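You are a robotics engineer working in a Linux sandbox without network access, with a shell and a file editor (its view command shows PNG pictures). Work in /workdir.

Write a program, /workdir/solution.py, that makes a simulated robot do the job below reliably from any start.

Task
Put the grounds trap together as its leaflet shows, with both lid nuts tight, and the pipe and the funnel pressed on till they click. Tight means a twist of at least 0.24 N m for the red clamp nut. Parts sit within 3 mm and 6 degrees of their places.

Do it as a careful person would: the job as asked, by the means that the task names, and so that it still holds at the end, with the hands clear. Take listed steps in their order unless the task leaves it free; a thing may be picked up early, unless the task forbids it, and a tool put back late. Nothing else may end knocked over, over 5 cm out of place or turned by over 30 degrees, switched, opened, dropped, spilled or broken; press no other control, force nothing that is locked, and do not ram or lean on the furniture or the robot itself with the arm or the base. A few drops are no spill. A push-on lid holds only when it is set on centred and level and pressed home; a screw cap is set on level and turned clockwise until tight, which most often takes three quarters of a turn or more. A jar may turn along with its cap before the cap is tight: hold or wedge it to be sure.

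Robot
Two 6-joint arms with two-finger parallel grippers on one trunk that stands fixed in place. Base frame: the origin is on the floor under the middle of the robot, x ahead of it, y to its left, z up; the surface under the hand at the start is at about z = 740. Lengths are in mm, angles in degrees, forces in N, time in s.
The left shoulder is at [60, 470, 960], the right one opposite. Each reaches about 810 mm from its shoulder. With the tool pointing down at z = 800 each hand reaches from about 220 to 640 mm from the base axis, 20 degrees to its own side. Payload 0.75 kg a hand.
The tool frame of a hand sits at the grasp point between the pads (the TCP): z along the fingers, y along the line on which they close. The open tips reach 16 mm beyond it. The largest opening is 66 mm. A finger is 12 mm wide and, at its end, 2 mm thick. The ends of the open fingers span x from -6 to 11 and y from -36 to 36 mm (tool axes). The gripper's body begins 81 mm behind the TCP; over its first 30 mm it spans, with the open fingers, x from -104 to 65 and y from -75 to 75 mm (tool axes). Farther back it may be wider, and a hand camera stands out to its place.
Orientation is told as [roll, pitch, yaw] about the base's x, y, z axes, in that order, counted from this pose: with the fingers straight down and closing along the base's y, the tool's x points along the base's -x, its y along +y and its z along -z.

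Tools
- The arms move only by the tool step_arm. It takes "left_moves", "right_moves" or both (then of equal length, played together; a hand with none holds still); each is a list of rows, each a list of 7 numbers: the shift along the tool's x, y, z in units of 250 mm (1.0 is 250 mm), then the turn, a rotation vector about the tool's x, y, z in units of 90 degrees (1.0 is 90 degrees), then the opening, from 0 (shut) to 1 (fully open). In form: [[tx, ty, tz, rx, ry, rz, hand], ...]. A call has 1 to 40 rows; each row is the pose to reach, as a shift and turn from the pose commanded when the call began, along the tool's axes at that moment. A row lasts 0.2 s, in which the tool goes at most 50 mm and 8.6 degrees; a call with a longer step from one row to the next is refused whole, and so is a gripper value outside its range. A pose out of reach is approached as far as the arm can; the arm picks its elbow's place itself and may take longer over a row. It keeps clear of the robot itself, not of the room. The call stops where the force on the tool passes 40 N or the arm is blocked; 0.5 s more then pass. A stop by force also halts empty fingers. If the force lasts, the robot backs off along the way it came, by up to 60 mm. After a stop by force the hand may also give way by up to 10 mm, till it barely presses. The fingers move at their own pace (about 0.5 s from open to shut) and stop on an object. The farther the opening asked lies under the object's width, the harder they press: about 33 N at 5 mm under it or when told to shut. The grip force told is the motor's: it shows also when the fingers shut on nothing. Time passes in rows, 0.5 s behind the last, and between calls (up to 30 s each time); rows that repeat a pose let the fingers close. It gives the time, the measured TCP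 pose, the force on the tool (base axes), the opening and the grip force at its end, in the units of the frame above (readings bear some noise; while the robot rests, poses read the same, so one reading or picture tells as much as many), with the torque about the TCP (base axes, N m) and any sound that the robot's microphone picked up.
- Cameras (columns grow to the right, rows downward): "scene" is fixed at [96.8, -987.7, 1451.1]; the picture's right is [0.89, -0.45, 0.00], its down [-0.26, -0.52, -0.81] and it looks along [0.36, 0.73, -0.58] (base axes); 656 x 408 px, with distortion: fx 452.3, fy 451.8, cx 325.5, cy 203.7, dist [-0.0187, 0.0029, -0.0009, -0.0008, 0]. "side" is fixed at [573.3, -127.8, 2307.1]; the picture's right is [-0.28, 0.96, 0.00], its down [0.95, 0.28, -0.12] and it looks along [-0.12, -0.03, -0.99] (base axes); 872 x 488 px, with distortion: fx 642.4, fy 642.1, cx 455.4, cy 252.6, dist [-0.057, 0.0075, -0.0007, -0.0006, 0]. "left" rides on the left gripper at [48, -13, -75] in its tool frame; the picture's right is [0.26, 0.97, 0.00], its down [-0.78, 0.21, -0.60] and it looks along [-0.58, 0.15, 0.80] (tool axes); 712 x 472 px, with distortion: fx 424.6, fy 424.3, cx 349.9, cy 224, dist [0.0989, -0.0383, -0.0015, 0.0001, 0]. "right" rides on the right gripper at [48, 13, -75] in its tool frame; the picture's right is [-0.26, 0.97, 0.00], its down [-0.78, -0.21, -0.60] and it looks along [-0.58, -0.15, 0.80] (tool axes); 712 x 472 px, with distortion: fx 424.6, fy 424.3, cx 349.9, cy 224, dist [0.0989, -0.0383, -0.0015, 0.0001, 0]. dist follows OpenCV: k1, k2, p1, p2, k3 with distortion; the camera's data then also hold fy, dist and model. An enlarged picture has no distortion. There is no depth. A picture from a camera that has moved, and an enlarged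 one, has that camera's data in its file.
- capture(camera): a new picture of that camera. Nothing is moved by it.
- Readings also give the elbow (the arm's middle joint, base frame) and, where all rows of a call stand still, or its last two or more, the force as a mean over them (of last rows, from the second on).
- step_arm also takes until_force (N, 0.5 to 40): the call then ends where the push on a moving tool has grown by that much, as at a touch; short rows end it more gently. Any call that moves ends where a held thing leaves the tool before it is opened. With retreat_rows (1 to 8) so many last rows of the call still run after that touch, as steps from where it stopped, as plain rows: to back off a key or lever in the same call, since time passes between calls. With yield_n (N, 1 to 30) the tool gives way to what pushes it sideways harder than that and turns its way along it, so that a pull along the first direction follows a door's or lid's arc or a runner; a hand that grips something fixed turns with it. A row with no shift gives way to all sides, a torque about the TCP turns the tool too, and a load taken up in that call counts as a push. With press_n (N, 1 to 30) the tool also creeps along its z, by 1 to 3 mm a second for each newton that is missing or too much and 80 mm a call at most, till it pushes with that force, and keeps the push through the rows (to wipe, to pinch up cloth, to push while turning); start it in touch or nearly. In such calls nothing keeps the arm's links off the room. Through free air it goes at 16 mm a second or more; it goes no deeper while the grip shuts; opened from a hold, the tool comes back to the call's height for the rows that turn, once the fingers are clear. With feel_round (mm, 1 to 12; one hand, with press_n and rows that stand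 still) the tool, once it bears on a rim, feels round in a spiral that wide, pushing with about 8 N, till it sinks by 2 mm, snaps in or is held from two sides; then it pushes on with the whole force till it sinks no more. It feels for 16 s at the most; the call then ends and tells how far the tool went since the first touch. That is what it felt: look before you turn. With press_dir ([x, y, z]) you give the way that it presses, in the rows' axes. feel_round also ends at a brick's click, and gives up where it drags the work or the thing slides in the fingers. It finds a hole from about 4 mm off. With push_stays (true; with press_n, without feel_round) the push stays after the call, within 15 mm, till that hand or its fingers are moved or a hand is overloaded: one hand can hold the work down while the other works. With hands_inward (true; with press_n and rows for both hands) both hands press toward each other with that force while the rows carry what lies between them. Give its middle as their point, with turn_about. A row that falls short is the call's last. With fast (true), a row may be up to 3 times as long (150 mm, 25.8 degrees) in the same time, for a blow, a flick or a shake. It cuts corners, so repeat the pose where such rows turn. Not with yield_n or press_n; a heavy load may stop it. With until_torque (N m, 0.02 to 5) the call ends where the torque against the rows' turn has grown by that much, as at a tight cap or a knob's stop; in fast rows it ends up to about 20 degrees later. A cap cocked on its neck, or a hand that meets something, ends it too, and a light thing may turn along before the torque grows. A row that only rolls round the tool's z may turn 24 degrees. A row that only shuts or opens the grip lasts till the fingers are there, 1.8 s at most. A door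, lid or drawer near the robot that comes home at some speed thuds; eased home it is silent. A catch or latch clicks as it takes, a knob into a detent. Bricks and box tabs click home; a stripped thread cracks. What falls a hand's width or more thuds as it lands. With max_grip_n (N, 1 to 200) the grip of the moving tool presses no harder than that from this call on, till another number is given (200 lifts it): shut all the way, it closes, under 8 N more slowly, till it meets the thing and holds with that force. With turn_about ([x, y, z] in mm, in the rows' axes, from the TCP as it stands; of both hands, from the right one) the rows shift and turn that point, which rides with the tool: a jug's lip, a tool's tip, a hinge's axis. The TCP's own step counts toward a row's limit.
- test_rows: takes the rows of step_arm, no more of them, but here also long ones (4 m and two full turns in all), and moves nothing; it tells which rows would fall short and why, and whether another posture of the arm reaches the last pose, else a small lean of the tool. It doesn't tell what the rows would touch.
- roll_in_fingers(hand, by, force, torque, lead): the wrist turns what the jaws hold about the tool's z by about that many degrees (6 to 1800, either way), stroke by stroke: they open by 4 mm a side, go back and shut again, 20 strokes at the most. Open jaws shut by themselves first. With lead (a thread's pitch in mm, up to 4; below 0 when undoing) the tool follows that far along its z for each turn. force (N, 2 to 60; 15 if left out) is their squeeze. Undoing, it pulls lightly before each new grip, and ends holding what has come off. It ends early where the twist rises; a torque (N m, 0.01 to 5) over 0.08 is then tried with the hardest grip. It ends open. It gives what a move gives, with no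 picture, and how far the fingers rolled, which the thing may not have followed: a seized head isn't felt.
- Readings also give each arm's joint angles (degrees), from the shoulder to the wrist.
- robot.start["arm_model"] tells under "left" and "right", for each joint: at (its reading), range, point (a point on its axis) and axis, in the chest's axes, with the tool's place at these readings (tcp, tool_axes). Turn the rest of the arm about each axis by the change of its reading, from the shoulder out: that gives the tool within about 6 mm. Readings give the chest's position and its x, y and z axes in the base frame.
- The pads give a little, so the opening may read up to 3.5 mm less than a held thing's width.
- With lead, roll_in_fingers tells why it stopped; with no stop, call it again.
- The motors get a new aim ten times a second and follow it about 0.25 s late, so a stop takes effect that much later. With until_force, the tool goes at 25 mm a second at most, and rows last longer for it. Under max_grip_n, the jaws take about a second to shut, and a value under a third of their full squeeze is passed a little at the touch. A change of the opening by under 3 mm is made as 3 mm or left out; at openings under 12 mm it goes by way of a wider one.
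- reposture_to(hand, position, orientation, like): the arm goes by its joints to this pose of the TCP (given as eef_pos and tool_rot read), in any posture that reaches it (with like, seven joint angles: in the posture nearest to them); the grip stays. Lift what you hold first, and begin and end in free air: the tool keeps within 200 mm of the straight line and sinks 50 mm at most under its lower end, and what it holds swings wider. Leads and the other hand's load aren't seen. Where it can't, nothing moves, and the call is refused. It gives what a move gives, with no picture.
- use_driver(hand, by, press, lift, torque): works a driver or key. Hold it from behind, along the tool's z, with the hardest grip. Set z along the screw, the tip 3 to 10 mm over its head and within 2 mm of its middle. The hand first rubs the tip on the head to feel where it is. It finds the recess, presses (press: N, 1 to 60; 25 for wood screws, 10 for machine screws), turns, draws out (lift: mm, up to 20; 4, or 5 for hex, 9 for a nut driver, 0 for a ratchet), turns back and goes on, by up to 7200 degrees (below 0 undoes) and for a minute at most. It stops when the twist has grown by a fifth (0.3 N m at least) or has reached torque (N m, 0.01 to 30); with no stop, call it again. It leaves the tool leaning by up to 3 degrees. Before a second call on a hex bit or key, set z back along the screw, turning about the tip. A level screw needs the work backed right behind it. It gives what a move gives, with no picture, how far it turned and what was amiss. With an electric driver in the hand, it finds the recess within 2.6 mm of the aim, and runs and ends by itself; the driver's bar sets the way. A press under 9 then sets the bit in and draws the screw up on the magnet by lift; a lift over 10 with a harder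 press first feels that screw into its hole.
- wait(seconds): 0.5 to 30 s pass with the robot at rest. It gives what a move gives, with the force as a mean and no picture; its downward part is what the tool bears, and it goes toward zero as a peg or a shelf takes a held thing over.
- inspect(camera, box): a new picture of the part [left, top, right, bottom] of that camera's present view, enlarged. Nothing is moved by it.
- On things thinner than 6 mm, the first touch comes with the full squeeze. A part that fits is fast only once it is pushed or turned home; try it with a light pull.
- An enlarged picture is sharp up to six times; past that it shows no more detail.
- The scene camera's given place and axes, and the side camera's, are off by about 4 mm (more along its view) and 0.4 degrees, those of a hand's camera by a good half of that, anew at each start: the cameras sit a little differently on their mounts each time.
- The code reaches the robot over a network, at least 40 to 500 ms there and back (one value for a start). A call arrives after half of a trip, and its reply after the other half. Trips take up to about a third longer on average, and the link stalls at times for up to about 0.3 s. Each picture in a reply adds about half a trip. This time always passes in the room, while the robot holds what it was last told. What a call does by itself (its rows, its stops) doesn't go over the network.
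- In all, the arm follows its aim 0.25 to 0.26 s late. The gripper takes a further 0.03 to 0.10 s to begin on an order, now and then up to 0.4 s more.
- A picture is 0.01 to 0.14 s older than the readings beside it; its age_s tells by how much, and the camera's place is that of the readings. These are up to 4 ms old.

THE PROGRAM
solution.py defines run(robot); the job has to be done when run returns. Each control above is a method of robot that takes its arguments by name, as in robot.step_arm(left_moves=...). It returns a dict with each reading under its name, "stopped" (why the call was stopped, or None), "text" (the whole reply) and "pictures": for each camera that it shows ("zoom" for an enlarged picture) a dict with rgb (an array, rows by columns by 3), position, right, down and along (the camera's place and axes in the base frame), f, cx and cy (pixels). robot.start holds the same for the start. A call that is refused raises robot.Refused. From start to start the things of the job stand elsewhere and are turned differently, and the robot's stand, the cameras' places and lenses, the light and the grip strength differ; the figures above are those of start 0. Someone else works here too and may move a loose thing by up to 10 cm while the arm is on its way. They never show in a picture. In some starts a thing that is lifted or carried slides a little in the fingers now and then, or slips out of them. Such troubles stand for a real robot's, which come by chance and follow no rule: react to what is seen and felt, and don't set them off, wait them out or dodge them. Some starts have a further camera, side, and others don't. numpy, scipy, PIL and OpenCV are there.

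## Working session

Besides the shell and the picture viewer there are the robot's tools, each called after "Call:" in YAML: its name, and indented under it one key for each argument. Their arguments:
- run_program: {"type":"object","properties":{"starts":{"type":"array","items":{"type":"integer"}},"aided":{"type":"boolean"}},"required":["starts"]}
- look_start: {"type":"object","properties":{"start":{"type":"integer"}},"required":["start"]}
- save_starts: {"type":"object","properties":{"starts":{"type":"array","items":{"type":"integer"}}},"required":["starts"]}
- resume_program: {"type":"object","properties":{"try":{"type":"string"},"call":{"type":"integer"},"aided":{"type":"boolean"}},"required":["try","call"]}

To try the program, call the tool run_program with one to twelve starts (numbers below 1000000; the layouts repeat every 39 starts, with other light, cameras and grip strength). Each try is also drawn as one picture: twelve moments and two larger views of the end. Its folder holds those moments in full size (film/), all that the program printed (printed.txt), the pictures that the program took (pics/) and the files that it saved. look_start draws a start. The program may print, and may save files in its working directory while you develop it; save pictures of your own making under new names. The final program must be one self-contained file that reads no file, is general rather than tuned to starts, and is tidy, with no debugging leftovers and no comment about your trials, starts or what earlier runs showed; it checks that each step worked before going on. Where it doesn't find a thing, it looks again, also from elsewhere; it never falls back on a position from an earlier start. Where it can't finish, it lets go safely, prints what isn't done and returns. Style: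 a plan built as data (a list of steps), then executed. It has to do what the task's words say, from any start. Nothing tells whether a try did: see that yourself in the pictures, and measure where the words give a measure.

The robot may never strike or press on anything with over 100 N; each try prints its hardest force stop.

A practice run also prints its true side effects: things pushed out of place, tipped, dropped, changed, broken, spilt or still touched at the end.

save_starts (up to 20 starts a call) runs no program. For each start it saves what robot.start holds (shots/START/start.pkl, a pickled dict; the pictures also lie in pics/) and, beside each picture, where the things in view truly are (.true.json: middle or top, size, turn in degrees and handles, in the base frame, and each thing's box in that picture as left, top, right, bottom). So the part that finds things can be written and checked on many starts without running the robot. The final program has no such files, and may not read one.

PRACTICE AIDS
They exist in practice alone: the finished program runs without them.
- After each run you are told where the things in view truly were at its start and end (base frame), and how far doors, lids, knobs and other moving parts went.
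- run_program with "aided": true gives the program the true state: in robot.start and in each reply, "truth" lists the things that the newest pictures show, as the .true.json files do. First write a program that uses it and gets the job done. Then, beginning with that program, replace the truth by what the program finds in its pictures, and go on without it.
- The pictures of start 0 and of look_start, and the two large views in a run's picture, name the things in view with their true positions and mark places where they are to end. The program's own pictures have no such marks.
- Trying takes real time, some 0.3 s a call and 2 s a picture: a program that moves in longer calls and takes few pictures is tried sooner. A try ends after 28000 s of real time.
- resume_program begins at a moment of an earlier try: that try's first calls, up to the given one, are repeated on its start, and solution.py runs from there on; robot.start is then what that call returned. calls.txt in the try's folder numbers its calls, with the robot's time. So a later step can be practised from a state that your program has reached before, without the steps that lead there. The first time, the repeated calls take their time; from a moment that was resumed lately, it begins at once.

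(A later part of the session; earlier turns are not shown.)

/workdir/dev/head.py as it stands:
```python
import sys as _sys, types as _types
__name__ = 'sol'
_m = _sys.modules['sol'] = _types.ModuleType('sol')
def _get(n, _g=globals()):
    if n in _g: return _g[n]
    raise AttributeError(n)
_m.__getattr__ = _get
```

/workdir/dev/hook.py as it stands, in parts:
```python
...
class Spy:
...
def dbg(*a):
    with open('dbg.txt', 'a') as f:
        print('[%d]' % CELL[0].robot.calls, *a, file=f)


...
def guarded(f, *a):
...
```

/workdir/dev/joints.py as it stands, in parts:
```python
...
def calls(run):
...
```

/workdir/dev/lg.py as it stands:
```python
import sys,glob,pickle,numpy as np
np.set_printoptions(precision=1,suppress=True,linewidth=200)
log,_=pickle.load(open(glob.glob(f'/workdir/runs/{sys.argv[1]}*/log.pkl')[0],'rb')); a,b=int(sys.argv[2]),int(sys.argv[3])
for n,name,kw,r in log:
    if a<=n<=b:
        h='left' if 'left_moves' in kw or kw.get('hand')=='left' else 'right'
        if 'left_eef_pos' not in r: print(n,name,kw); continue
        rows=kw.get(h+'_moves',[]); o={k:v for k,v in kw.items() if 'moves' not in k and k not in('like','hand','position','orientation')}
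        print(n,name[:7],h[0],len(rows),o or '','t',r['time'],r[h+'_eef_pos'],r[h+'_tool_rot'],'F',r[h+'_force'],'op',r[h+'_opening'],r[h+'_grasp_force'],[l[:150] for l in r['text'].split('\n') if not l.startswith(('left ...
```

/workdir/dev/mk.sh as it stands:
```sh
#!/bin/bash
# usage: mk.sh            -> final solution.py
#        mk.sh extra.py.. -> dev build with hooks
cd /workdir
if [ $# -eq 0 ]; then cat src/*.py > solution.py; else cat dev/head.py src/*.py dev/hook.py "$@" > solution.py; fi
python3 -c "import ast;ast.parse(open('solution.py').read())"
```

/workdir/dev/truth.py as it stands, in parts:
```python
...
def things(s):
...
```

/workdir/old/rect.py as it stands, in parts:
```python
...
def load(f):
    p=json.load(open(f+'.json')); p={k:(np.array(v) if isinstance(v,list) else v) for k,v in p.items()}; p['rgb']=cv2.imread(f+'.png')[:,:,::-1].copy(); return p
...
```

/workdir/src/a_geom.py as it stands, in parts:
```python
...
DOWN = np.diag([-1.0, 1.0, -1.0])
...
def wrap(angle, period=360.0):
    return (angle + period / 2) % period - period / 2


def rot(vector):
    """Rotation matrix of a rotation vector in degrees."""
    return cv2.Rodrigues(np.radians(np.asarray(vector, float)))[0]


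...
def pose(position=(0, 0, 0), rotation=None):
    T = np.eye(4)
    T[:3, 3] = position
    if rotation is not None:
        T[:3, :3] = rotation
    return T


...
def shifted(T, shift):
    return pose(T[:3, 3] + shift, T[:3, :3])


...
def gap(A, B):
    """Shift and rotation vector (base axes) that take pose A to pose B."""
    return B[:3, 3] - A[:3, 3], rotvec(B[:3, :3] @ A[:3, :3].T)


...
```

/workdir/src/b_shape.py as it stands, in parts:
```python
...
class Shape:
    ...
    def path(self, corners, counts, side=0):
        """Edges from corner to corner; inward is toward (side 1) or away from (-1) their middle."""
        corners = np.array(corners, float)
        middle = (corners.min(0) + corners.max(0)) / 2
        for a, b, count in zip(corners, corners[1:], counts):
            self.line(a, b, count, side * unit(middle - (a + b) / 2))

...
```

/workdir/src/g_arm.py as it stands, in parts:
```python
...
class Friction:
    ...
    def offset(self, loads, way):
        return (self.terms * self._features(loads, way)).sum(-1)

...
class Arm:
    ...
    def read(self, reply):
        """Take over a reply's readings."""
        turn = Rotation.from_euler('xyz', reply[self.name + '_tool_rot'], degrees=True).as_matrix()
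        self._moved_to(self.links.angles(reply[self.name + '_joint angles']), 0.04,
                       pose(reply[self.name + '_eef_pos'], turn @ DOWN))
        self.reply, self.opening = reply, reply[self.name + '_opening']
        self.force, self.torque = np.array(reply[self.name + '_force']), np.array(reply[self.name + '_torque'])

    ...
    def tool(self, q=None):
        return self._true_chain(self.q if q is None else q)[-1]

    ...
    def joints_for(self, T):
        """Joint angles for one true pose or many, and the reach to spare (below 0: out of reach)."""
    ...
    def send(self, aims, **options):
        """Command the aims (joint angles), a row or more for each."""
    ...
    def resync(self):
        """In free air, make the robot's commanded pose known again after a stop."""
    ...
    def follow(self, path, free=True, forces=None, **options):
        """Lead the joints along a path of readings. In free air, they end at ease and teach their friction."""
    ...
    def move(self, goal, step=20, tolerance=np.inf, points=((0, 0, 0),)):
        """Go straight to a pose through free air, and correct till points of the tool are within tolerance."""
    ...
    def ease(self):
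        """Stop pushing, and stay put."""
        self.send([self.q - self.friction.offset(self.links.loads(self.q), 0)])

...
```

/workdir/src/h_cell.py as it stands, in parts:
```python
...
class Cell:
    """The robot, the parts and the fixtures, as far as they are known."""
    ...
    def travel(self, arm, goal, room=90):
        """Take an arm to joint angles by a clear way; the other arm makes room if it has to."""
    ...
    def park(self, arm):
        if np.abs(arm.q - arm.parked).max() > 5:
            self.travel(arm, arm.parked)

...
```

```bash
cd /workdir && python3 - <<'E'
import sys
src=open('dev/joints.py').read()
exec(src.split("if _name")[0])
np.set_printoptions(precision=2,suppress=True,linewidth=220)
run='029'
log,_=pickle.load(open(glob.glob(f'/workdir/runs/{run}*/log.pkl')[0],'rb'))
res={n:kw['hand'] for n,name,kw,r in log if name=='reposture_to'}
cs={c['n']:c for c in calls(run)}
for h in ('right','left'):
  print(h)
  for n in range(0,372 if h=='right' else 160):
    if res.get(n)==h: print('  resync',n)
    c=cs.get(n)
    if c and c['h']==h and len(c['aims'])>3:
        A=c['aims']; k=len(A)-2
        out=[]
        for j in (0,3,5,4,2):
            seq=np.r_[c['c0'][j],A[:k+1,j]]; d=np.diff(seq); d=d[np.abs(d)>0.02]
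            w=np.sign(d[-1]) if len(d) else 0
            out.append('%s%5.2f'%('+ ' if w>0 else '- ',wrap(c['q1'][j]-A[k,j])) if abs(c['q1'][j]-c['q0'][j])>0.6 and np.abs(A[k]-A[k-1]).max()<0.01 else '       ')
        if any(o.strip() for o in out): print(n,len(A),'F' if c['kw'].get('fast') else ' ',' | '.join(out))
E
```

```text
right
  resync 3
4 11 F -  0.85 |         | -  0.77 | + -0.19 | -  0.63
10 11 F + -0.09 | + -0.37 | + -0.11 | -  0.32 | + -0.26
12 12 F -  0.17 | -  0.11 | -  0.31 | + -0.24 | -  0.89
16 14 F + -0.33 | + -0.52 | + -0.61 | -  0.14 | +  0.26
18 14 F -  0.57 | -  0.10 | -  0.50 | + -0.38 | -  1.03
24 16 F + -0.28 | + -0.19 | + -0.55 | -  0.19 | -  1.62
26 16 F -  0.76 | - -0.02 | -  0.70 | +  0.37 | + -0.69
39 6 F + -0.20 | -  0.55 | -  0.71 | - -0.20 | -  2.14
42 8 F -  0.24 | + -0.47 | + -0.05 | -  0.49 |        
44 11 F + -0.14 | - -0.19 | +  0.00 | -  0.34 | + -0.34
46 17 F -  0.26 | -  0.15 | -  0.39 | + -0.37 | -  1.25
59 11 F +  0.01 | + -0.37 | + -0.31 | -  0.05 | +  0.01
105 15 F + -0.06 | -  0.43 | -  0.18 | - -0.04 | -  1.08
107 5           |         | + -0.20 | -  0.41 | + -0.28
108 8           |         |         | -  0.45 | + -0.20
110 30   + -2.70 |         | + -1.11 | +  0.54 | -  0.55
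113 11           |         |         | + -0.38 | -  1.06
114 15 F +  0.08 | -  0.80 | -  0.10 | + -0.25 | + -0.53
117 6 F -  1.10 | + -0.26 | +  0.69 | + -0.06 | +  0.11
147 20 F + -0.11 | + -0.09 | -  0.18 | -  0.45 | -  1.03
149 5   + -0.07 |         |         | - -0.24 | -  1.28
150 8   + -0.02 |         | +  0.14 | -  0.44 | -  0.52
151 4           |         | -  0.14 |         | + -0.40
153 12   + -0.94 | + -0.97 | - -0.77 | + -1.07 | -  0.21
156 11   -  0.32 |         |         | + -0.13 | + -0.61
157 16 F + -0.18 | +  0.34 | + -0.22 | -  0.00 | + -0.52
162 6 F -  0.76 | + -0.28 | +  0.09 | + -0.31 | +  0.03
177 7 F + -0.21 | -  0.59 | - -0.05 |         | - -0.15
192 7 F + -0.21 | -  0.64 | + -0.42 | -  0.07 | + -0.88
218 7 F -  2.07 | + -0.79 | +  1.32 | + -0.01 | -  1.25
229 14 F +  0.39 | + -0.49 | + -0.52 | - -0.49 | +  0.07
249 14 F -  1.60 | - -0.50 | -  1.20 | +  0.02 | -  1.32
259 14 F +  0.29 | + -0.62 | + -0.07 | - -0.36 | -  0.98
310 13 F -  0.72 | - -0.30 | +  0.56 | -  0.19 | + -0.11
312 5   +  0.31 |         |         | - -0.03 | +  0.28
314 7           |         |         | -  0.11 | +  0.32
315 4           |         |         |         | -  1.02
318 9           |         |         | + -0.34 | -  1.15
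321 8   +  0.15 |         | -  0.67 | -  0.67 | + -1.00
322 4           |         |         | -  0.41 | + -0.61
327 4           |         |         | -  0.29 | + -0.33
328 4           |         |         |         | -  0.09
329 4           |         |         |         | + -0.64
332 4           |         |         | +  0.32 | -  0.10
333 4           |         |         |         | + -0.65
338 4           |         |         | - -0.01 | + -0.09
339 4           |         |         | +  0.18 | -  0.28
340 4           |         |         |         | + -0.28
341 4           |         |         |         | -  0.26
342 4           |         |         |         | + -0.44
343 4           |         |         |         | -  0.20
344 4           |         |         |         | + -0.12
  resync 348
349 6           |         |         | -  0.43 | + -0.28
358 4           |         |         |         | +  0.23
359 4           |         |         |         | -  0.83
  resync 366
left
  resync 1
2 11 F -  0.14 |         | -  0.23 | +  0.03 | -  0.39
5 15 F -  0.25 | -  0.61 | -  0.15 | -  0.55 | -  0.39
7 11 F + -0.39 | +  0.03 | + -0.29 | + -0.05 | + -0.15
9 10 F +  0.27 | + -0.17 | +  0.29 | +  0.17 | + -0.14
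13 12 F - -0.03 | -  0.58 | -  0.13 | -  0.06 | +  0.27
15 12 F +  0.07 | + -0.21 | + -0.18 | + -0.05 | -  0.30
19 9 F - -0.32 | -  0.20 | - -0.02 | + -0.33 | + -0.33
21 11 F -  0.23 | -  0.34 | -  0.23 | -  0.42 | -  0.64
23 13 F + -0.20 | +  0.04 | + -0.17 | + -0.03 | + -0.12
28 9 F -  0.05 | + -0.53 | + -0.25 | -  0.25 | -  0.73
31 11 F + -0.23 | -  0.51 | -  0.21 | - -0.00 | +  0.17
34 13 F -  0.20 | +  0.01 | + -0.39 | -  0.24 | +  0.25
37 9 F + -0.53 | -  0.29 | - -0.03 | + -0.06 | -  0.85
47 15 F -  0.16 | -  0.32 | -  0.18 | - -0.00 | -  0.79
54 9 F + -0.11 | -  0.17 | +  0.32 | - -0.08 | +  0.09
56 11 F + -0.20 | + -0.01 | -  0.11 | + -0.26 | -  0.69
58 10 F + -0.40 | + -0.00 | + -0.28 | + -0.09 | +  0.10
63 9 F -  0.04 | + -0.52 | -  0.22 | -  0.51 | + -0.48
65 5   + -0.08 | + -0.17 | -  0.08 | -  0.29 | -  0.30
66 7   + -0.12 | + -0.49 | -  0.26 | -  0.12 | -  0.67
68 9           | - -0.08 | + -0.03 | + -0.11 |        
70 31   + -0.15 | -  0.17 | + -0.24 | -  0.29 | + -0.30
71 6           | -  0.71 | + -0.63 | -  0.16 |        
  resync 76
77 17 F -  0.09 | + -0.24 | -  0.25 | -  0.60 | + -0.21
79 5           |         |         | -  0.44 |        
80 8           |         |         | -  0.18 | -  0.80
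81 4           |         |         |         | -  0.31
83 9           |         | +  0.16 | + -0.21 | -  0.61
84 24   + -0.09 | -  0.29 | + -0.18 | -  0.32 | + -0.10
85 6           | -  0.37 | + -0.32 | -  0.39 | + -0.32
  resync 90
91 11 F -  0.10 | +  0.04 | -  0.23 | +  0.02 | -  0.60
93 5           |         |         | - -0.12 | +  0.38
94 7           |         |         | -  0.25 |        
96 9           |         |         | +  0.05 | -  0.44
97 31   +  0.05 |         | -  0.46 | -  0.12 | +  0.07
98 7           |         |         | -  0.21 |        
  resync 103
104 16 F +  0.04 | + -0.21 | + -0.03 | + -0.34 | -  0.99
119 9 F -  0.19 |         | + -0.20 | -  0.17 | +  0.05
121 5           |         |         | -  0.14 | +  0.22
122 7           |         |         | -  0.26 |        
124 9           |         |         | + -0.24 | -  0.53
125 36   +  0.07 |         | -  0.47 | -  0.09 | +  0.04
126 7           |         |         | -  0.29 | +  0.06
  resync 131
132 16 F -  0.25 | + -0.24 | -  0.05 | -  0.08 | +  0.07
134 5   +  0.06 | + -0.76 | -  0.77 | -  0.25 | -  0.43
135 7   + -0.07 | + -0.57 | -  0.46 | -  0.20 | -  0.44
137 9           | -  0.01 | + -0.02 | + -0.31 |        
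139 14   + -0.10 | -  0.25 | + -0.32 | -  0.20 | +  0.23
140 7           | -  0.31 | + -0.64 | -  0.06 |        
  resync 145
146 15 F + -0.60 | + -0.06 | - -0.07 | + -0.18 | -  0.63
159 15 F - -0.03 | -  0.21 | -  0.03 | -  0.13 | + -0.28
```

```bash
cd /workdir && python3 dev/lg.py 029 216 219; python3 dev/lg.py 029 229 229;  python3 dev/lg.py 029 249 249; python3 - <<'E'
import sys
src=open('dev/joints.py').read()
exec(src.split("if _name")[0])
np.set_printoptions(precision=2,suppress=True,linewidth=220)
cs={c['n']:c for c in calls('029')}
for n in (218,229,249,259):
    c=cs[n]; print(n,'q0',c['q0'],'c0',c['c0']); print(c['aims'][-7:]); print('q1',c['q1'])
log,_=pickle.load(open(glob.glob(f'/workdir/runs/029*/log.pkl')[0],'rb'))
for n,name,kw,r in log:
    if n in (218,): print(r['text'])
    if n in (219,221,222,250,251) and 'right_eef_pos' in r: print(n,r['right_joint angles'],r['right_eef_pos'])
E
```

```text
216 repostu l 0  t 542.1 [324.8, -69.8, 886.3] [0.3, -47.5, -96.4] F [-1.4, 0.2, -1.0] op 55.2 0.0 
217 step_ar r 12 {'fast': True} t 545.2 [295.8, -469.7, 1151.6] [-15.0, 5.2, 24.6] F [-0.5, -0.3, -2.1] op 65.7 0.0 
218 step_ar r 7 {'fast': True} t 547.2 [240.0, -532.5, 1203.0] [-0.3, -10.2, -20.4] F [0.4, 1.0, 0.1] op 65.7 0.0 
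219 step_ar l 13 {'fast': True} t 550.8 [462.8, 179.2, 983.7] [-47.1, 37.5, 51.3] F [2.9, -1.7, -1.0] op 65.9 0.0 
229 step_ar r 14 {'fast': True} t 574.2 [376.4, -175.0, 1024.6] [75.6, 72.7, 0.5] F [-0.8, 0.7, 0.2] op 65.7 0.1 
249 step_ar r 14 {'fast': True} t 607.8 [241.3, -536.0, 1202.7] [-0.4, -10.0, -20.5] F [-0.5, 0.2, 0.3] op 65.7 0.1 
218 q0 [ 13.37 -21.    95.07 -16.51 107.37 -16.69] c0 [ 11.53 -21.87  93.52 -15.91 107.41 -17.42]
[[  1.31 -24.91  92.19 -10.81 108.31 -11.78]
 [ -9.19 -28.03  90.83  -5.57 109.23  -5.98]
 [-16.73 -30.27  89.86  -1.81 109.89  -1.82]
 [-20.57 -31.4   89.36   0.1  110.23   0.29]
 [-20.57 -31.4   89.36   0.1  110.23   0.29]
 [-20.57 -31.4   89.36   0.1  110.23   0.29]
 [-20.22 -30.66  90.02  -0.06 110.03   0.05]]
q1 [-18.5  -31.01  90.61  -0.68 110.21   1.61]
229 q0 [-18.62 -30.99  90.6   -0.59 110.2    1.62] c0 [-20.22 -30.66  90.02  -0.06 110.03   0.05]
[[  6.01   4.5  106.08  64.3   93.05  25.71]
 [ 10.49  10.87 108.81  75.92  89.99  30.07]
 [ 13.65  15.36 110.74  84.08  87.85  33.14]
 [ 15.2   17.58 111.69  88.1   86.79  34.66]
 [ 15.2   17.58 111.69  88.1   86.79  34.66]
 [ 15.2   17.58 111.69  88.1   86.79  34.66]
 [ 14.81  16.52 111.04  87.95  86.96  34.43]]
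q1 [ 15.59  17.39 111.76  87.61  86.29  34.14]
249 q0 [ 15.48  17.37 111.79  87.71  86.4   34.11] c0 [ 14.81  16.52 111.04  87.95  86.96  34.43]
[[-14.4  -22.46  92.95  16.35 105.89   6.07]
 [-17.68 -26.68  90.98   8.16 108.05   2.89]
 [-19.91 -29.54  89.64   2.61 109.52   0.74]
 [-21.   -30.95  88.99  -0.11 110.24  -0.31]
 [-21.   -30.95  88.99  -0.11 110.24  -0.31]
 [-21.   -30.95  88.99  -0.11 110.24  -0.31]
 [-20.61 -30.18  89.64   0.09 110.05  -0.08]]
q1 [-19.4  -30.49  90.3   -0.61 110.25   0.89]
259 q0 [-19.27 -30.5   90.4   -0.56 110.31   1.01] c0 [-20.61 -30.18  89.64   0.09 110.05  -0.08]
[[  5.79   7.73  86.32  52.18 100.86  40.08]
 [  9.73  13.56  85.88  60.27  99.44  46.15]
 [ 12.55  17.73  85.56  66.04  98.42  50.49]
 [ 13.98  19.84  85.41  68.95  97.91  52.68]
 [ 13.98  19.84  85.41  68.95  97.91  52.68]
 [ 13.98  19.84  85.41  68.95  97.91  52.68]
 [ 13.57  18.72  86.08  68.83  98.06  52.41]]
q1 [14.27 20.21 86.39 68.33 97.55 52.61]
time: 547.2
left_eef_pos: [325.4, -70.1, 887.1]
left_tool_rot: [0.4, -47.6, -96.4]
left_force: [-0.1, 0.1, -0.4]
left_torque: [0.02, 0.03, -0.02]
left_opening: 55.2
left_grasp_force: 0.1
left_joint angles: [54.5, 35.4, 0.0, 84.2, 57.4, 35.4, -83.0]
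left_elbow: [189.0, 289.0, 1169.8]
right_eef_pos: [240.0, -532.5, 1203.0]
right_tool_rot: [-0.3, -10.2, -20.4]
right_force: [0.4, 1.0, 0.1]
right_torque: [-0.03, -0.05, -0.02]
right_opening: 65.7
right_grasp_force: 0.0
right_joint angles: [-18.5, -31.0, 0.0, 90.6, -0.7, 110.2, 1.6]
right_elbow: [-37.9, -437.0, 1247.9]
right joints allow a turn about the tool's z of: [170.0, -170.0]
chest position: [-0.0, 0.4, 960.2]
chest axes: [[1.0, 0.0, 0.0], [0.0, 1.0, 0.0], [0.0, 0.0, 1.0]]
219 [-18.5, -31.0, 0.0, 90.6, -0.7, 110.2, 1.6] [240.0, -532.5, 1203.0]
222 [-18.6, -31.0, 0.0, 90.6, -0.6, 110.2, 1.6] [240.0, -532.6, 1203.1]
250 [-19.2, -30.5, 0.0, 90.3, -0.6, 110.3, 1.0] [241.4, -535.5, 1202.5]
```

```bash
cd /workdir && cat > dev/x_servo.py <<'E'

def run(robot):
    guarded(_x, Spy(robot))

def _x(robot):
    cell = Cell(robot)
    rng = np.random.default_rng(1)
    data = []
    for a in cell.arms.values():
        cell.park(a)
    for name, T in (('right', pose((340, -20, 900), DOWN)), ('left', pose((330, 130, 890), rot(Z * -40) @ DOWN))):
        arm = cell.arms[name]
        cell.travel(arm, arm.joints_for(shifted(T, Z * 30))[0])
        arm.in_step = False
        arm.resync()
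        arm.move(T, step=10)
        home = arm.q.copy()
        for mode in ('step', 'ramp', 'slow'):
            for k in range(12):
                target = home + rng.uniform(-0.35, 0.35, 6) * (0.5, 0, 0, 1, 1, 1)
                target[1:3] = arm.q[1:3]
                q0 = arm.q.copy()
                n = {'step': 1, 'ramp': 2, 'slow': 4}[mode]
                way = np.sign(target - q0) * (np.abs(target - q0) > 0.04)
                loads = arm.links.loads(q0)
                if mode == 'step':
                    aims = [target - arm.friction.offset(loads, way)] * 3
                else:
                    aims = [q0 + (target - q0) * s - arm.friction.offset(loads, way) * 1 - (1 - s) * 0.3 * way * 0.25 for s in np.linspace(0, 1, n + 1)]
                    aims += aims[-1:]
                arm.send(aims + [target - arm.friction.offset(loads, 0)])
                data.append((name, mode, q0, target, arm.q.copy(), arm.friction.offset(loads, way), arm.force.copy()))
        for k in range(4):
            arm.move(shifted(T, Z * 8), step=10)
            arm.move(T, step=4)
            q0, T0, f0 = arm.q.copy(), arm.tool(), arm.force
            st = arm.follow([q0 + np.array([0, 0.13 * i, 0, 0, 0, 0]) for i in range(1, 7)], free=False, until_force=8)
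            dbg('shoulder', name, st, np.round(arm.q - q0, 2).tolist(), np.r_[gap(T0, arm.tool())], f0, arm.force)
            arm.ease()
            arm.resync()
        cell.park(arm)
    _pk.dump(data, open('servo.pkl', 'wb'))
E
dev/mk.sh dev/x_servo.py; grep -n "checkpoint step\|slid\|chart" runs/025*/dbg.txt | cut -c1-150
```

```text
1:[0] == checkpoint step (<function find_tank at 0x7fd0683a7420>, None) t=0 pics 0
8:[6] == checkpoint step (<function calibrate at 0x7fd0683a74c0>, None) t=25 pics 1
15:[26] == checkpoint step (<function find_parts at 0x7fd0683a7560>, None) t=123 pics 7
57:[46] == checkpoint step (<function bring_tank at 0x7fd0683a7380>, None) t=203 pics 18
58:[46] chart [455.7  89.8] 83 stay 147.1 best 55.0 goal [350.1 115.8] 31 (array([342.9,  93.2]), '63')
72:[105] slid left [-75.  84. 112.] [-0.3  1.   0. ] 28 miss [-6.1  1.4 -4.9  0.7  0.6 -1.9] F [14.6 -2.7 -0.2] 3.7
74:[111] chart [339.1  86.2] 57 stay 29.2 best 29.9 goal [335.6  75.6] 61 None
75:[111] == checkpoint step (<function press_on at 0x7fd0683a7a60>, 'standpipe') t=411 pics 23
101:[211] == checkpoint step (<function set_in at 0x7fd0683a7920>, 'white baffle') t=646 pics 34
112:[243] == checkpoint step (<function set_in at 0x7fd0683a7920>, 'orange baffle') t=736 pics 41
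123:[278] == checkpoint step (<function set_in at 0x7fd0683a7920>, 'basket') t=825 pics 48
134:[314] == checkpoint step (<function set_in at 0x7fd0683a7920>, 'lid') t=908 pics 55
145:[355] == checkpoint step (<function screw_on at 0x7fd0683a7b00>, 'first nut') t=1004 pics 62
```

Call:
run_program:
  starts: [9]

```text
start 9: the program ran to its end; ended at 217 s after 116 calls; force stops 0; side effects: none; picture: runs/030_start9/film.png
truly, at the start (base frame, mm): grounds trap tank middle [456.0, 85.0, 813.0], turned 82.0 degrees; white baffle middle [470.0, 297.0, 811.0], turned -90.0 degrees; orange baffle middle [470.0, 353.0, 811.0], turned -90.0 degrees; strainer basket middle [343.0, 469.0, 780.0], turned 130.0 degrees; trap lid middle [381.0, -326.0, 758.0], turned 86.0 degrees; white standpipe middle [336.0, 333.0, 759.0], turned 157.0 degrees; red clamp nut middle [285.0, 101.0, 748.0], turned 2.0 degrees; red clamp nut middle [307.0, -56.0, 748.0], turned -138.0 degrees; blue inlet funnel middle [260.0, 222.0, 765.0], turned 15.0 degrees; trap leaflet middle [746.0, -148.0, 873.0], turned -90.0 degrees
truly, at the end (base frame, mm): grounds trap tank middle [456.0, 85.0, 813.0], turned 82.0 degrees; white baffle middle [470.0, 297.0, 811.0], turned -90.0 degrees; orange baffle middle [470.0, 353.0, 811.0], turned -90.0 degrees; strainer basket middle [343.0, 469.0, 780.0], turned 130.0 degrees; trap lid middle [381.0, -326.0, 758.0], turned 86.0 degrees; white standpipe middle [336.0, 333.0, 759.0], turned 157.0 degrees; red clamp nut middle [285.0, 101.0, 748.0], turned 2.0 degrees; red clamp nut middle [307.0, -56.0, 748.0], turned -138.0 degrees; blue inlet funnel middle [260.0, 222.0, 765.0], turned 15.0 degrees
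```

```bash
cd /workdir; cat runs/030*/dbg.txt; python3 - <<'E'
import pickle,numpy as np
np.set_printoptions(precision=2,suppress=True,linewidth=220)
d=pickle.load(open('runs/030_start9/servo.pkl','rb'))
for name in ('right','left'):
  for mode in ('step','ramp','slow'):
    r=[x for x in d if x[0]==name and x[1]==mode]
    want=np.array([x[3]-x[2] for x in r]); got=np.array([x[4]-x[2] for x in r])
    print(name,mode,'rms err',np.sqrt(((got-want)**2).mean(0)),'mean',(got-want).mean(0),'overshoot',((got-want)*np.sign(want)).mean(0))
    if mode!='ramp':
      for j in (0,3,4): print('   ',j,' '.join('%.2f>%.2f'%(a,b) for a,b in zip(want[:,j],got[:,j])))
E
```

```text
[46] shoulder right None [0.04, 0.44, 0.16, 0.01, -0.14, 0.01] [-0.7 -0.4 -4.9 -0.4  0.2  0. ] [-1.3 -1.5 -1.1] [-0.2  0.2  1.8]
[50] shoulder right None [0.01, 0.56, 0.49, 0.07, -0.35, -0.0] [-1.2 -1.2 -7.7 -0.6  0.4  0. ] [2.2 3.4 0.4] [-2.2 -2.7  1.1]
[54] shoulder right None [-0.01, 0.48, 0.22, 0.07, -0.22, -0.01] [-0.6 -0.6 -5.6 -0.4  0.3 -0. ] [2.2 3.6 1. ] [0.1 0.2 0.9]
[58] shoulder right None [-0.0, 0.32, 0.42, 0.11, -0.37, 0.03] [-0.8 -0.6 -5.1 -0.3  0.3 -0.1] [2.5 3.  0. ] [1.1 0.9 2.3]
[102] shoulder left None [-0.02, 0.84, -0.0, -0.03, -0.29, -0.04] [-0.2 -0.1 -6.4  0.4  0.4  0. ] [-0.4  0.7 -1.4] [-1.4  2.2  0.8]
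[106] shoulder left None [-0.0, 0.81, 0.0, -0.14, -0.01, -0.02] [-1.   0.5 -6.2  0.6  0.6  0.1] [-1.5  1.8 -1.3] [-1.5  1.9  1.1]
[110] shoulder left None [-0.02, 0.81, -0.01, -0.1, 0.16, 0.01] [-1.3  0.9 -6.1  0.7  0.7  0. ] [ 1.3 -0.8  0.1] [-1.2  2.8 -0.2]
[114] shoulder left None [-0.03, 0.83, -0.0, -0.02, -0.19, -0.11] [-0.5  0.1 -6.3  0.5  0.4  0.1] [ 0.3 -0.1 -0.2] [-1.7  1.3 -0.2]
[116] END t=217 pics 0 cpu 2
right step rms err [0.05 0.02 0.15 0.1  0.15 0.11] mean [ 0.03 -0.01  0.1   0.06 -0.05  0.07] overshoot [-0.02  0.    0.    0.03  0.05 -0.01]
    0 0.00>0.00 0.11>0.08 -0.14>-0.12 -0.07>-0.11 0.30>0.37 -0.23>-0.19 -0.21>-0.11 0.10>0.08 -0.13>-0.06 -0.05>-0.00 -0.02>0.00 -0.04>0.00
    3 0.31>0.30 -0.63>-0.69 0.36>0.50 -0.26>-0.21 -0.06>-0.07 0.36>0.46 -0.59>-0.58 0.30>0.52 -0.03>0.14 -0.12>-0.16 -0.07>-0.01 0.11>0.19
    4 -0.13>-0.06 0.24>0.38 -0.57>-0.86 0.54>0.29 0.02>0.01 0.33>0.30 0.05>0.18 -0.22>-0.30 -0.14>-0.29 0.62>0.67 -0.08>-0.28 -0.28>-0.24
right ramp rms err [0.11 0.02 0.2  0.15 0.18 0.18] mean [ 0.09 -0.01  0.15  0.07 -0.    0.13] overshoot [-0.06  0.    0.    0.    0.11 -0.05]
right slow rms err [0.08 0.02 0.17 0.1  0.19 0.17] mean [ 0.05 -0.01  0.12  0.05 -0.04  0.08] overshoot [-0.04  0.    0.    0.02  0.07  0.04]
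    0 -0.16>-0.15 0.15>0.16 -0.29>-0.19 0.06>0.01 -0.10>-0.01 -0.03>-0.01 0.11>0.12 0.07>0.16 -0.31>-0.29 -0.11>-0.08 0.23>0.21 -0.25>-0.03
    3 0.00>0.13 -0.07>-0.11 0.03>0.08 -0.42>-0.26 -0.12>-0.13 0.10>0.19 0.19>0.44 -0.46>-0.43 -0.14>-0.13 -0.05>-0.09 -0.03>0.05 0.27>0.18
    4 0.20>0.30 -0.38>-0.27 0.07>0.18 -0.10>-0.21 0.28>0.07 0.44>0.40 -0.62>-1.08 1.01>0.93 -0.22>-0.29 0.36>0.68 -0.32>-0.48 -0.01>0.05
left step rms err [0.15 0.03 0.06 0.11 0.17 0.22] mean [-0.1  -0.01 -0.02 -0.04 -0.04 -0.16] overshoot [0.06 0.   0.   0.02 0.06 0.01]
    0 -0.16>-0.25 0.13>0.19 -0.10>-0.29 0.51>0.35 -0.14>-0.45 0.37>0.18 0.24>0.27 -0.10>-0.29 0.39>0.33 -0.18>-0.27 0.37>0.46 -0.20>-0.30
    3 0.05>0.11 0.04>-0.07 -0.02>0.06 0.14>0.19 -0.21>-0.29 0.11>0.11 -0.18>-0.21 0.38>0.32 0.12>0.11 -0.05>-0.40 -0.19>-0.15 0.45>0.45
    4 -0.24>-0.36 0.20>0.19 0.13>0.11 0.36>0.52 -0.63>-0.54 0.15>0.10 -0.36>-0.61 0.46>0.72 0.05>0.09 -0.28>-0.61 0.37>0.11 0.48>0.50
left ramp rms err [0.13 0.02 0.05 0.15 0.21 0.24] mean [-0.08 -0.01 -0.03 -0.04 -0.06 -0.18] overshoot [ 0.05  0.    0.   -0.05  0.1   0.03]
left slow rms err [0.13 0.03 0.07 0.11 0.15 0.26] mean [-0.04 -0.02 -0.05 -0.08 -0.06 -0.23] overshoot [ 0.1   0.    0.   -0.02  0.04 -0.13]
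    0 0.22>0.26 -0.28>-0.55 0.29>0.28 0.17>0.33 -0.33>-0.50 0.26>0.32 0.06>0.07 -0.07>-0.22 0.06>0.06 -0.10>-0.27 0.38>0.45 -0.23>-0.34
    3 0.12>0.12 -0.13>-0.11 -0.16>-0.12 0.32>0.11 -0.02>-0.09 0.33>0.17 -0.33>-0.40 0.02>0.01 -0.02>-0.09 0.46>0.41 0.03>-0.12 -0.23>-0.43
    4 0.68>0.58 -0.29>-0.47 0.00>-0.01 0.49>0.42 -0.32>-0.30 0.09>-0.02 0.49>0.81 -0.76>-1.02 0.47>0.42 0.23>0.09 -0.25>-0.39 0.11>0.13
```

```bash
cd /workdir && cat dev/truth.py dev/fake.py | head -120; python3 - <<'E'
import sys; sys.path.insert(0,'dev')
from truth import things
for s in range(39):
    t=things(s)
    print(s,{k[:6]:(int(v['centre'][0]),int(v['centre'][1]),int(v['yaw'])) if 'tank' in k else (int(v['centre'][0]),int(v['centre'][1])) for k,v in (t.items() if isinstance(t,dict) else [(x['name'],x) for x in t]) if 'tank' in k or 'nut' in k or 'lid' in k})
E
```

```text
import pickle,json,numpy as np
def things(s):
    th={}
    for c in ['scene','side','left','right']:
        try: t=json.load(open(f'/workdir/shots/{s}/pics/000_{c}.true.json'))
        except Exception: continue
        for x in t['things']:
            th[(x['name'],tuple(x['centre']))]=x
    out={}
    short={'grounds trap tank':'tank','white baffle':'white','orange baffle':'orange','strainer basket':'basket','trap lid':'lid','white standpipe':'pipe','red clamp nut':'nut','blue inlet funnel':'funnel'}
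    for (n,c),x in th.items():
        k=short.get(n,n)
        if k=='nut': k='nut0' if 'nut0' not in out else 'nut1'
        out[k]=x
    return out
# kinematic fake: planning only.  fake.py 0 1 2 ... (v = verbose)
import sys,traceback
exec(open('/workdir/dev/lib.py').read())
VERB='v' in sys.argv
LOG=[]
def dbg(*a):
    LOG.append(a)
    if VERB: print('   ',*a)
class R: pass
def world(s):
    r=R(); r.start=pickle.load(open(f'/workdir/shots/{s}/start.pkl','rb')); cell=Cell(r); th=things(s)
    for k,n in dict(tank='tank',white='white baffle',orange='orange baffle',basket='basket',lid='lid',pipe='standpipe',nut0='first nut',nut1='second nut',funnel='funnel').items():
        p,t=cell.parts[n],th[k]; x,y,z=t['centre']
        if k=='pipe' and t['tilt']>45: p.rest(flat(x,y,TABLE+19.5,t['yaw']+90)@pose(-35*X,rot(Y*90)),1,1)
        else: p.rest(flat(x,y,TABLE,t['yaw'])@p.stands[0],1,1)
    o,w=cell.parts['orange baffle'],cell.parts['white baffle']; ac=o.centre()-w.centre()
    cell.set_bench(flat(*w.T[:2,3],TABLE,np.degrees(np.arctan2(-ac[0],ac[1]))))
    for a in cell.arms.values(): a.q=a.parked.astype(float).copy(); a.in_step=True; a.friction.terms*=0
    return cell
N=dict(rows=0,calls=0,pics=0,take=0,slide=0,worst=99,where='')
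def follow(self,path,free=True,forces=None,**o):
    N['calls']+=1+len(path)//40; N['rows']+=len(path)+3*free
    if free:
        c=min(CELL.arm_clearance(self,q) for q in path[::2])
        if c<N['worst']: N['worst']=c; N['where']=traceback.extract_stack()[-3].name
    self.q=np.array(path[-1]); return None
def grip(self,op):
    N['calls']+=1; self.asked=self.opening=float(op)
    if op==0:
        t=self.tool()[:3,3]; p=min(CELL.known(),key=lambda p:min(norm((p.T@g)[:3,3]-t) for g in p.grips) if len(p.grips) else 20); self.opening=p.width-1
def feel(self,goal,step,force):
    self.follow(self.path_to(goal,step),free=False); return False
def look(self,cams,parts,around=None):
    N['pics']+=len(cams); self.known(); return set(parts)
Arm.follow,Arm.grip,Arm.feel,Cell.look=follow,grip,feel,look
Arm.resync=Arm.ease=lambda s:None
Arm.push=lambda s,*a:True
def lower(arm,at):
    arm.follow(arm.path_to(at(0),5),free=False); return 0
_take,_slide=take,slide
def take(cell,part,onward):
    N['take']+=1; return _take(cell,part,onward)
def slide(*a):
    N['slide']+=1; return _slide(*a)
WAY=[]
_clear=clear_way
def clear_way(cell,way):
    WAY[:]=list(way); return _clear(cell,way)
def screw_on(cell,part):
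    arm,at=seat_part(cell,part,3); release(arm); expect_seated(cell,part); draw_back(arm); part.fitted=True
def plot(cell,tag):
    im=np.full((640,1500,3),255,np.uint8); f=lambda p:np.rint(np.c_[(800-p[:,1]),(760-p[:,0])]).astype(np.int32)
    for b in cell.fixtures: cv2.polylines(im,[f(apply(b.T,corners_of(b.low,b.high)[[0,2,6,4]]))],True,(128,128,128),2)
    cv2.polylines(im,[f(apply(cell.bench,corners_of((*BENCH[0],0),(*BENCH[1],0))[[0,2,6,4]]))],True,(0,128,128),2)
    for p in cell.known():
        for u in f(apply(p.T,p.points)): cv2.circle(im,tuple(u),3,(0,0,200) if 'nut' in p.name else (200,0,0) if p.name=='funnel' else (0,0,0),-1)
    for T in WAY[::3]+WAY[-1:]: cv2.polylines(im,[f(apply(T,corners_of((-140,-85,0),(140,85,0))[[0,2,6,4]]))],True,(0,180,0),2)
    cv2.putText(im,tag,(10,50),0,1.8,(0,0,255),3); return cv2.resize(im,None,fx=.3,fy=.3,interpolation=cv2.INTER_AREA)
if _name=='__main__':
  ims=[]
  for s in [int(a) for a in sys.argv[1:] if a.isdigit()]:
    CELL=cell=world(s); N.update(rows=0,calls=0,pics=0,take=0,slide=0,worst=99); t0=time.process_time(); LOG.clear(); res='ok'; ims.append(plot(cell,str(s)))
    try:
        for row in PLAN[3:]:
            if VERB: print(row[0],'%.0fs'%(time.process_time()-t0))
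            globals()[row[1].__name__](cell,*[cell.parts[row[2]]] if row[2] else [])
            if row[1].__name__=='bring_tank': ims.append(plot(cell,str(s))); tk=N['take']
    except Trouble as e:
        res='FAIL %s: %s'%(row[0],e)
        if VERB: traceback.print_exc()
        if len(ims)%2: ims.append(plot(cell,str(s))); tk=-1
    print(s,res,'rows %d'%N['rows'],'calls %d pics %d takes %d (clear %d) slides %d arms %.0f %s cpu %.0f'%(N['calls'],N['pics'],N['take'],tk,N['slide'],N['worst'],N['where'],time.process_time()-t0),cell.tank.T[:2,3].round(),round(yaw_of(cell.tank.T)),'maxcost %.0f'%max([float(l[-1].split()[1]) for l in LOG if l[0]=='grasp']+[0]),flush=True)
  cv2.imwrite(f'/workdir/v/plan{s}.png',ims[-1])
0 {'tank': (491, -190, -86), 'lid': (443, -515), 'nut0': (329, -180), 'nut1': (255, 53)}
1 {'tank': (479, -122, -89), 'lid': (372, -488), 'nut0': (252, 149), 'nut1': (307, -179)}
2 {'tank': (438, 85, 95), 'lid': (398, -271), 'nut0': (237, -54), 'nut1': (294, 168)}
3 {'tank': (548, 100, -8), 'lid': (445, -341), 'nut0': (255, -8), 'nut1': (399, -84)}
4 {'tank': (420, 141, -95), 'lid': (350, -283), 'nut0': (207, 55), 'nut1': (269, 47)}
5 {'tank': (517, -166, -81), 'lid': (457, -476), 'nut0': (231, -388), 'nut1': (366, -12)}
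6 {'tank': (472, -83, -90), 'lid': (450, -455), 'nut0': (311, -328), 'nut1': (280, 0)}
7 {'tank': (479, -88, -103), 'lid': (438, -473), 'nut0': (300, -117), 'nut1': (315, -190)}
8 {'tank': (607, 292, 174), 'lid': (437, -149), 'nut0': (289, -35), 'nut1': (352, 230)}
9 {'tank': (456, 85, 82), 'lid': (381, -326), 'nut0': (285, 101), 'nut1': (307, -56)}
10 {'tank': (491, 184, -91), 'lid': (392, -181), 'nut0': (234, 14), 'nut1': (320, -8)}
11 {'tank': (520, 240, -81), 'lid': (459, -148), 'nut0': (366, 143), 'nut1': (308, 237)}
12 {'tank': (444, 78, -91), 'lid': (386, -226), 'nut0': (315, -10), 'nut1': (221, 50)}
13 {'tank': (474, -121, -85), 'lid': (383, -489), 'nut0': (240, -76), 'nut1': (287, -240)}
14 {'tank': (579, 255, 169), 'lid': (396, -166), 'nut0': (480, 84), 'nut1': (541, 3)}
15 {'tank': (433, 92, 91), 'lid': (382, -353), 'nut0': (271, -10), 'nut1': (244, 48)}
16 {'tank': (478, 276, 36), 'lid': (703, -184), 'nut0': (440, -11), 'nut1': (446, -94)}
17 {'tank': (443, -53, -88), 'lid': (422, -478), 'nut0': (241, -100), 'nut1': (315, -99)}
18 {'tank': (459, -102, -92), 'lid': (429, -488), 'nut0': (318, -133), 'nut1': (240, -100)}
19 {'tank': (519, -68, -100), 'lid': (435, -460), 'nut0': (342, 37), 'nut1': (301, -169)}
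20 {'tank': (513, 125, -88), 'lid': (488, -258), 'nut0': (332, 313), 'nut1': (305, 64)}
21 {'tank': (479, 196, -89), 'lid': (361, -233), 'nut0': (274, 227), 'nut1': (207, 297)}
22 {'tank': (465, -112, -81), 'lid': (386, -441), 'nut0': (289, -155), 'nut1': (254, -55)}
23 {'tank': (478, 183, -93), 'lid': (328, -218), 'nut0': (325, 40), 'nut1': (562, -59)}
24 {'tank': (539, -112, -92), 'lid': (444, -442), 'nut0': (324, 82), 'nut1': (302, -251)}
25 {'tank': (469, 168, -90), 'lid': (451, -208), 'nut0': (324, 168), 'nut1': (263, 372)}
26 {'tank': (501, -148, -83), 'lid': (427, -464), 'nut0': (355, 157), 'nut1': (333, -229)}
27 {'tank': (466, -63, -91), 'lid': (410, -388), 'nut0': (254, -7), 'nut1': (268, 91)}
28 {'tank': (429, 82, -102), 'lid': (391, -270), 'nut0': (250, 250), 'nut1': (223, 5)}
29 {'tank': (571, 124, -2), 'lid': (395, -283), 'nut0': (253, 311), 'nut1': (310, -56)}
30 {'tank': (507, -109, -92), 'lid': (451, -423), 'nut0': (340, -241), 'nut1': (324, -158)}
31 {'tank': (520, 52, 0), 'lid': (387, -279), 'nut0': (255, 45), 'nut1': (270, -50)}
32 {'tank': (448, 166, -95), 'lid': (381, -241), 'nut0': (248, 425), 'nut1': (307, 121)}
33 {'tank': (431, -79, -97), 'lid': (396, -389), 'nut0': (255, -66), 'nut1': (284, -228)}
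34 {'tank': (404, 119, -89), 'lid': (341, -229), 'nut0': (249, 224), 'nut1': (257, 30)}
35 {'tank': (575, 114, -174), 'lid': (403, -271), 'nut0': (486, -72), 'nut1': (317, -63)}
36 {'tank': (503, -53, -87), 'lid': (434, -374), 'nut0': (333, -183), 'nut1': (306, -69)}
37 {'tank': (449, -26, -97), 'lid': (407, -445), 'nut0': (305, 36), 'nut1': (317, -284)}
38 {'tank': (516, 13, 2), 'lid': (460, -356), 'nut0': (275, 39), 'nut1': (343, -128)}
```

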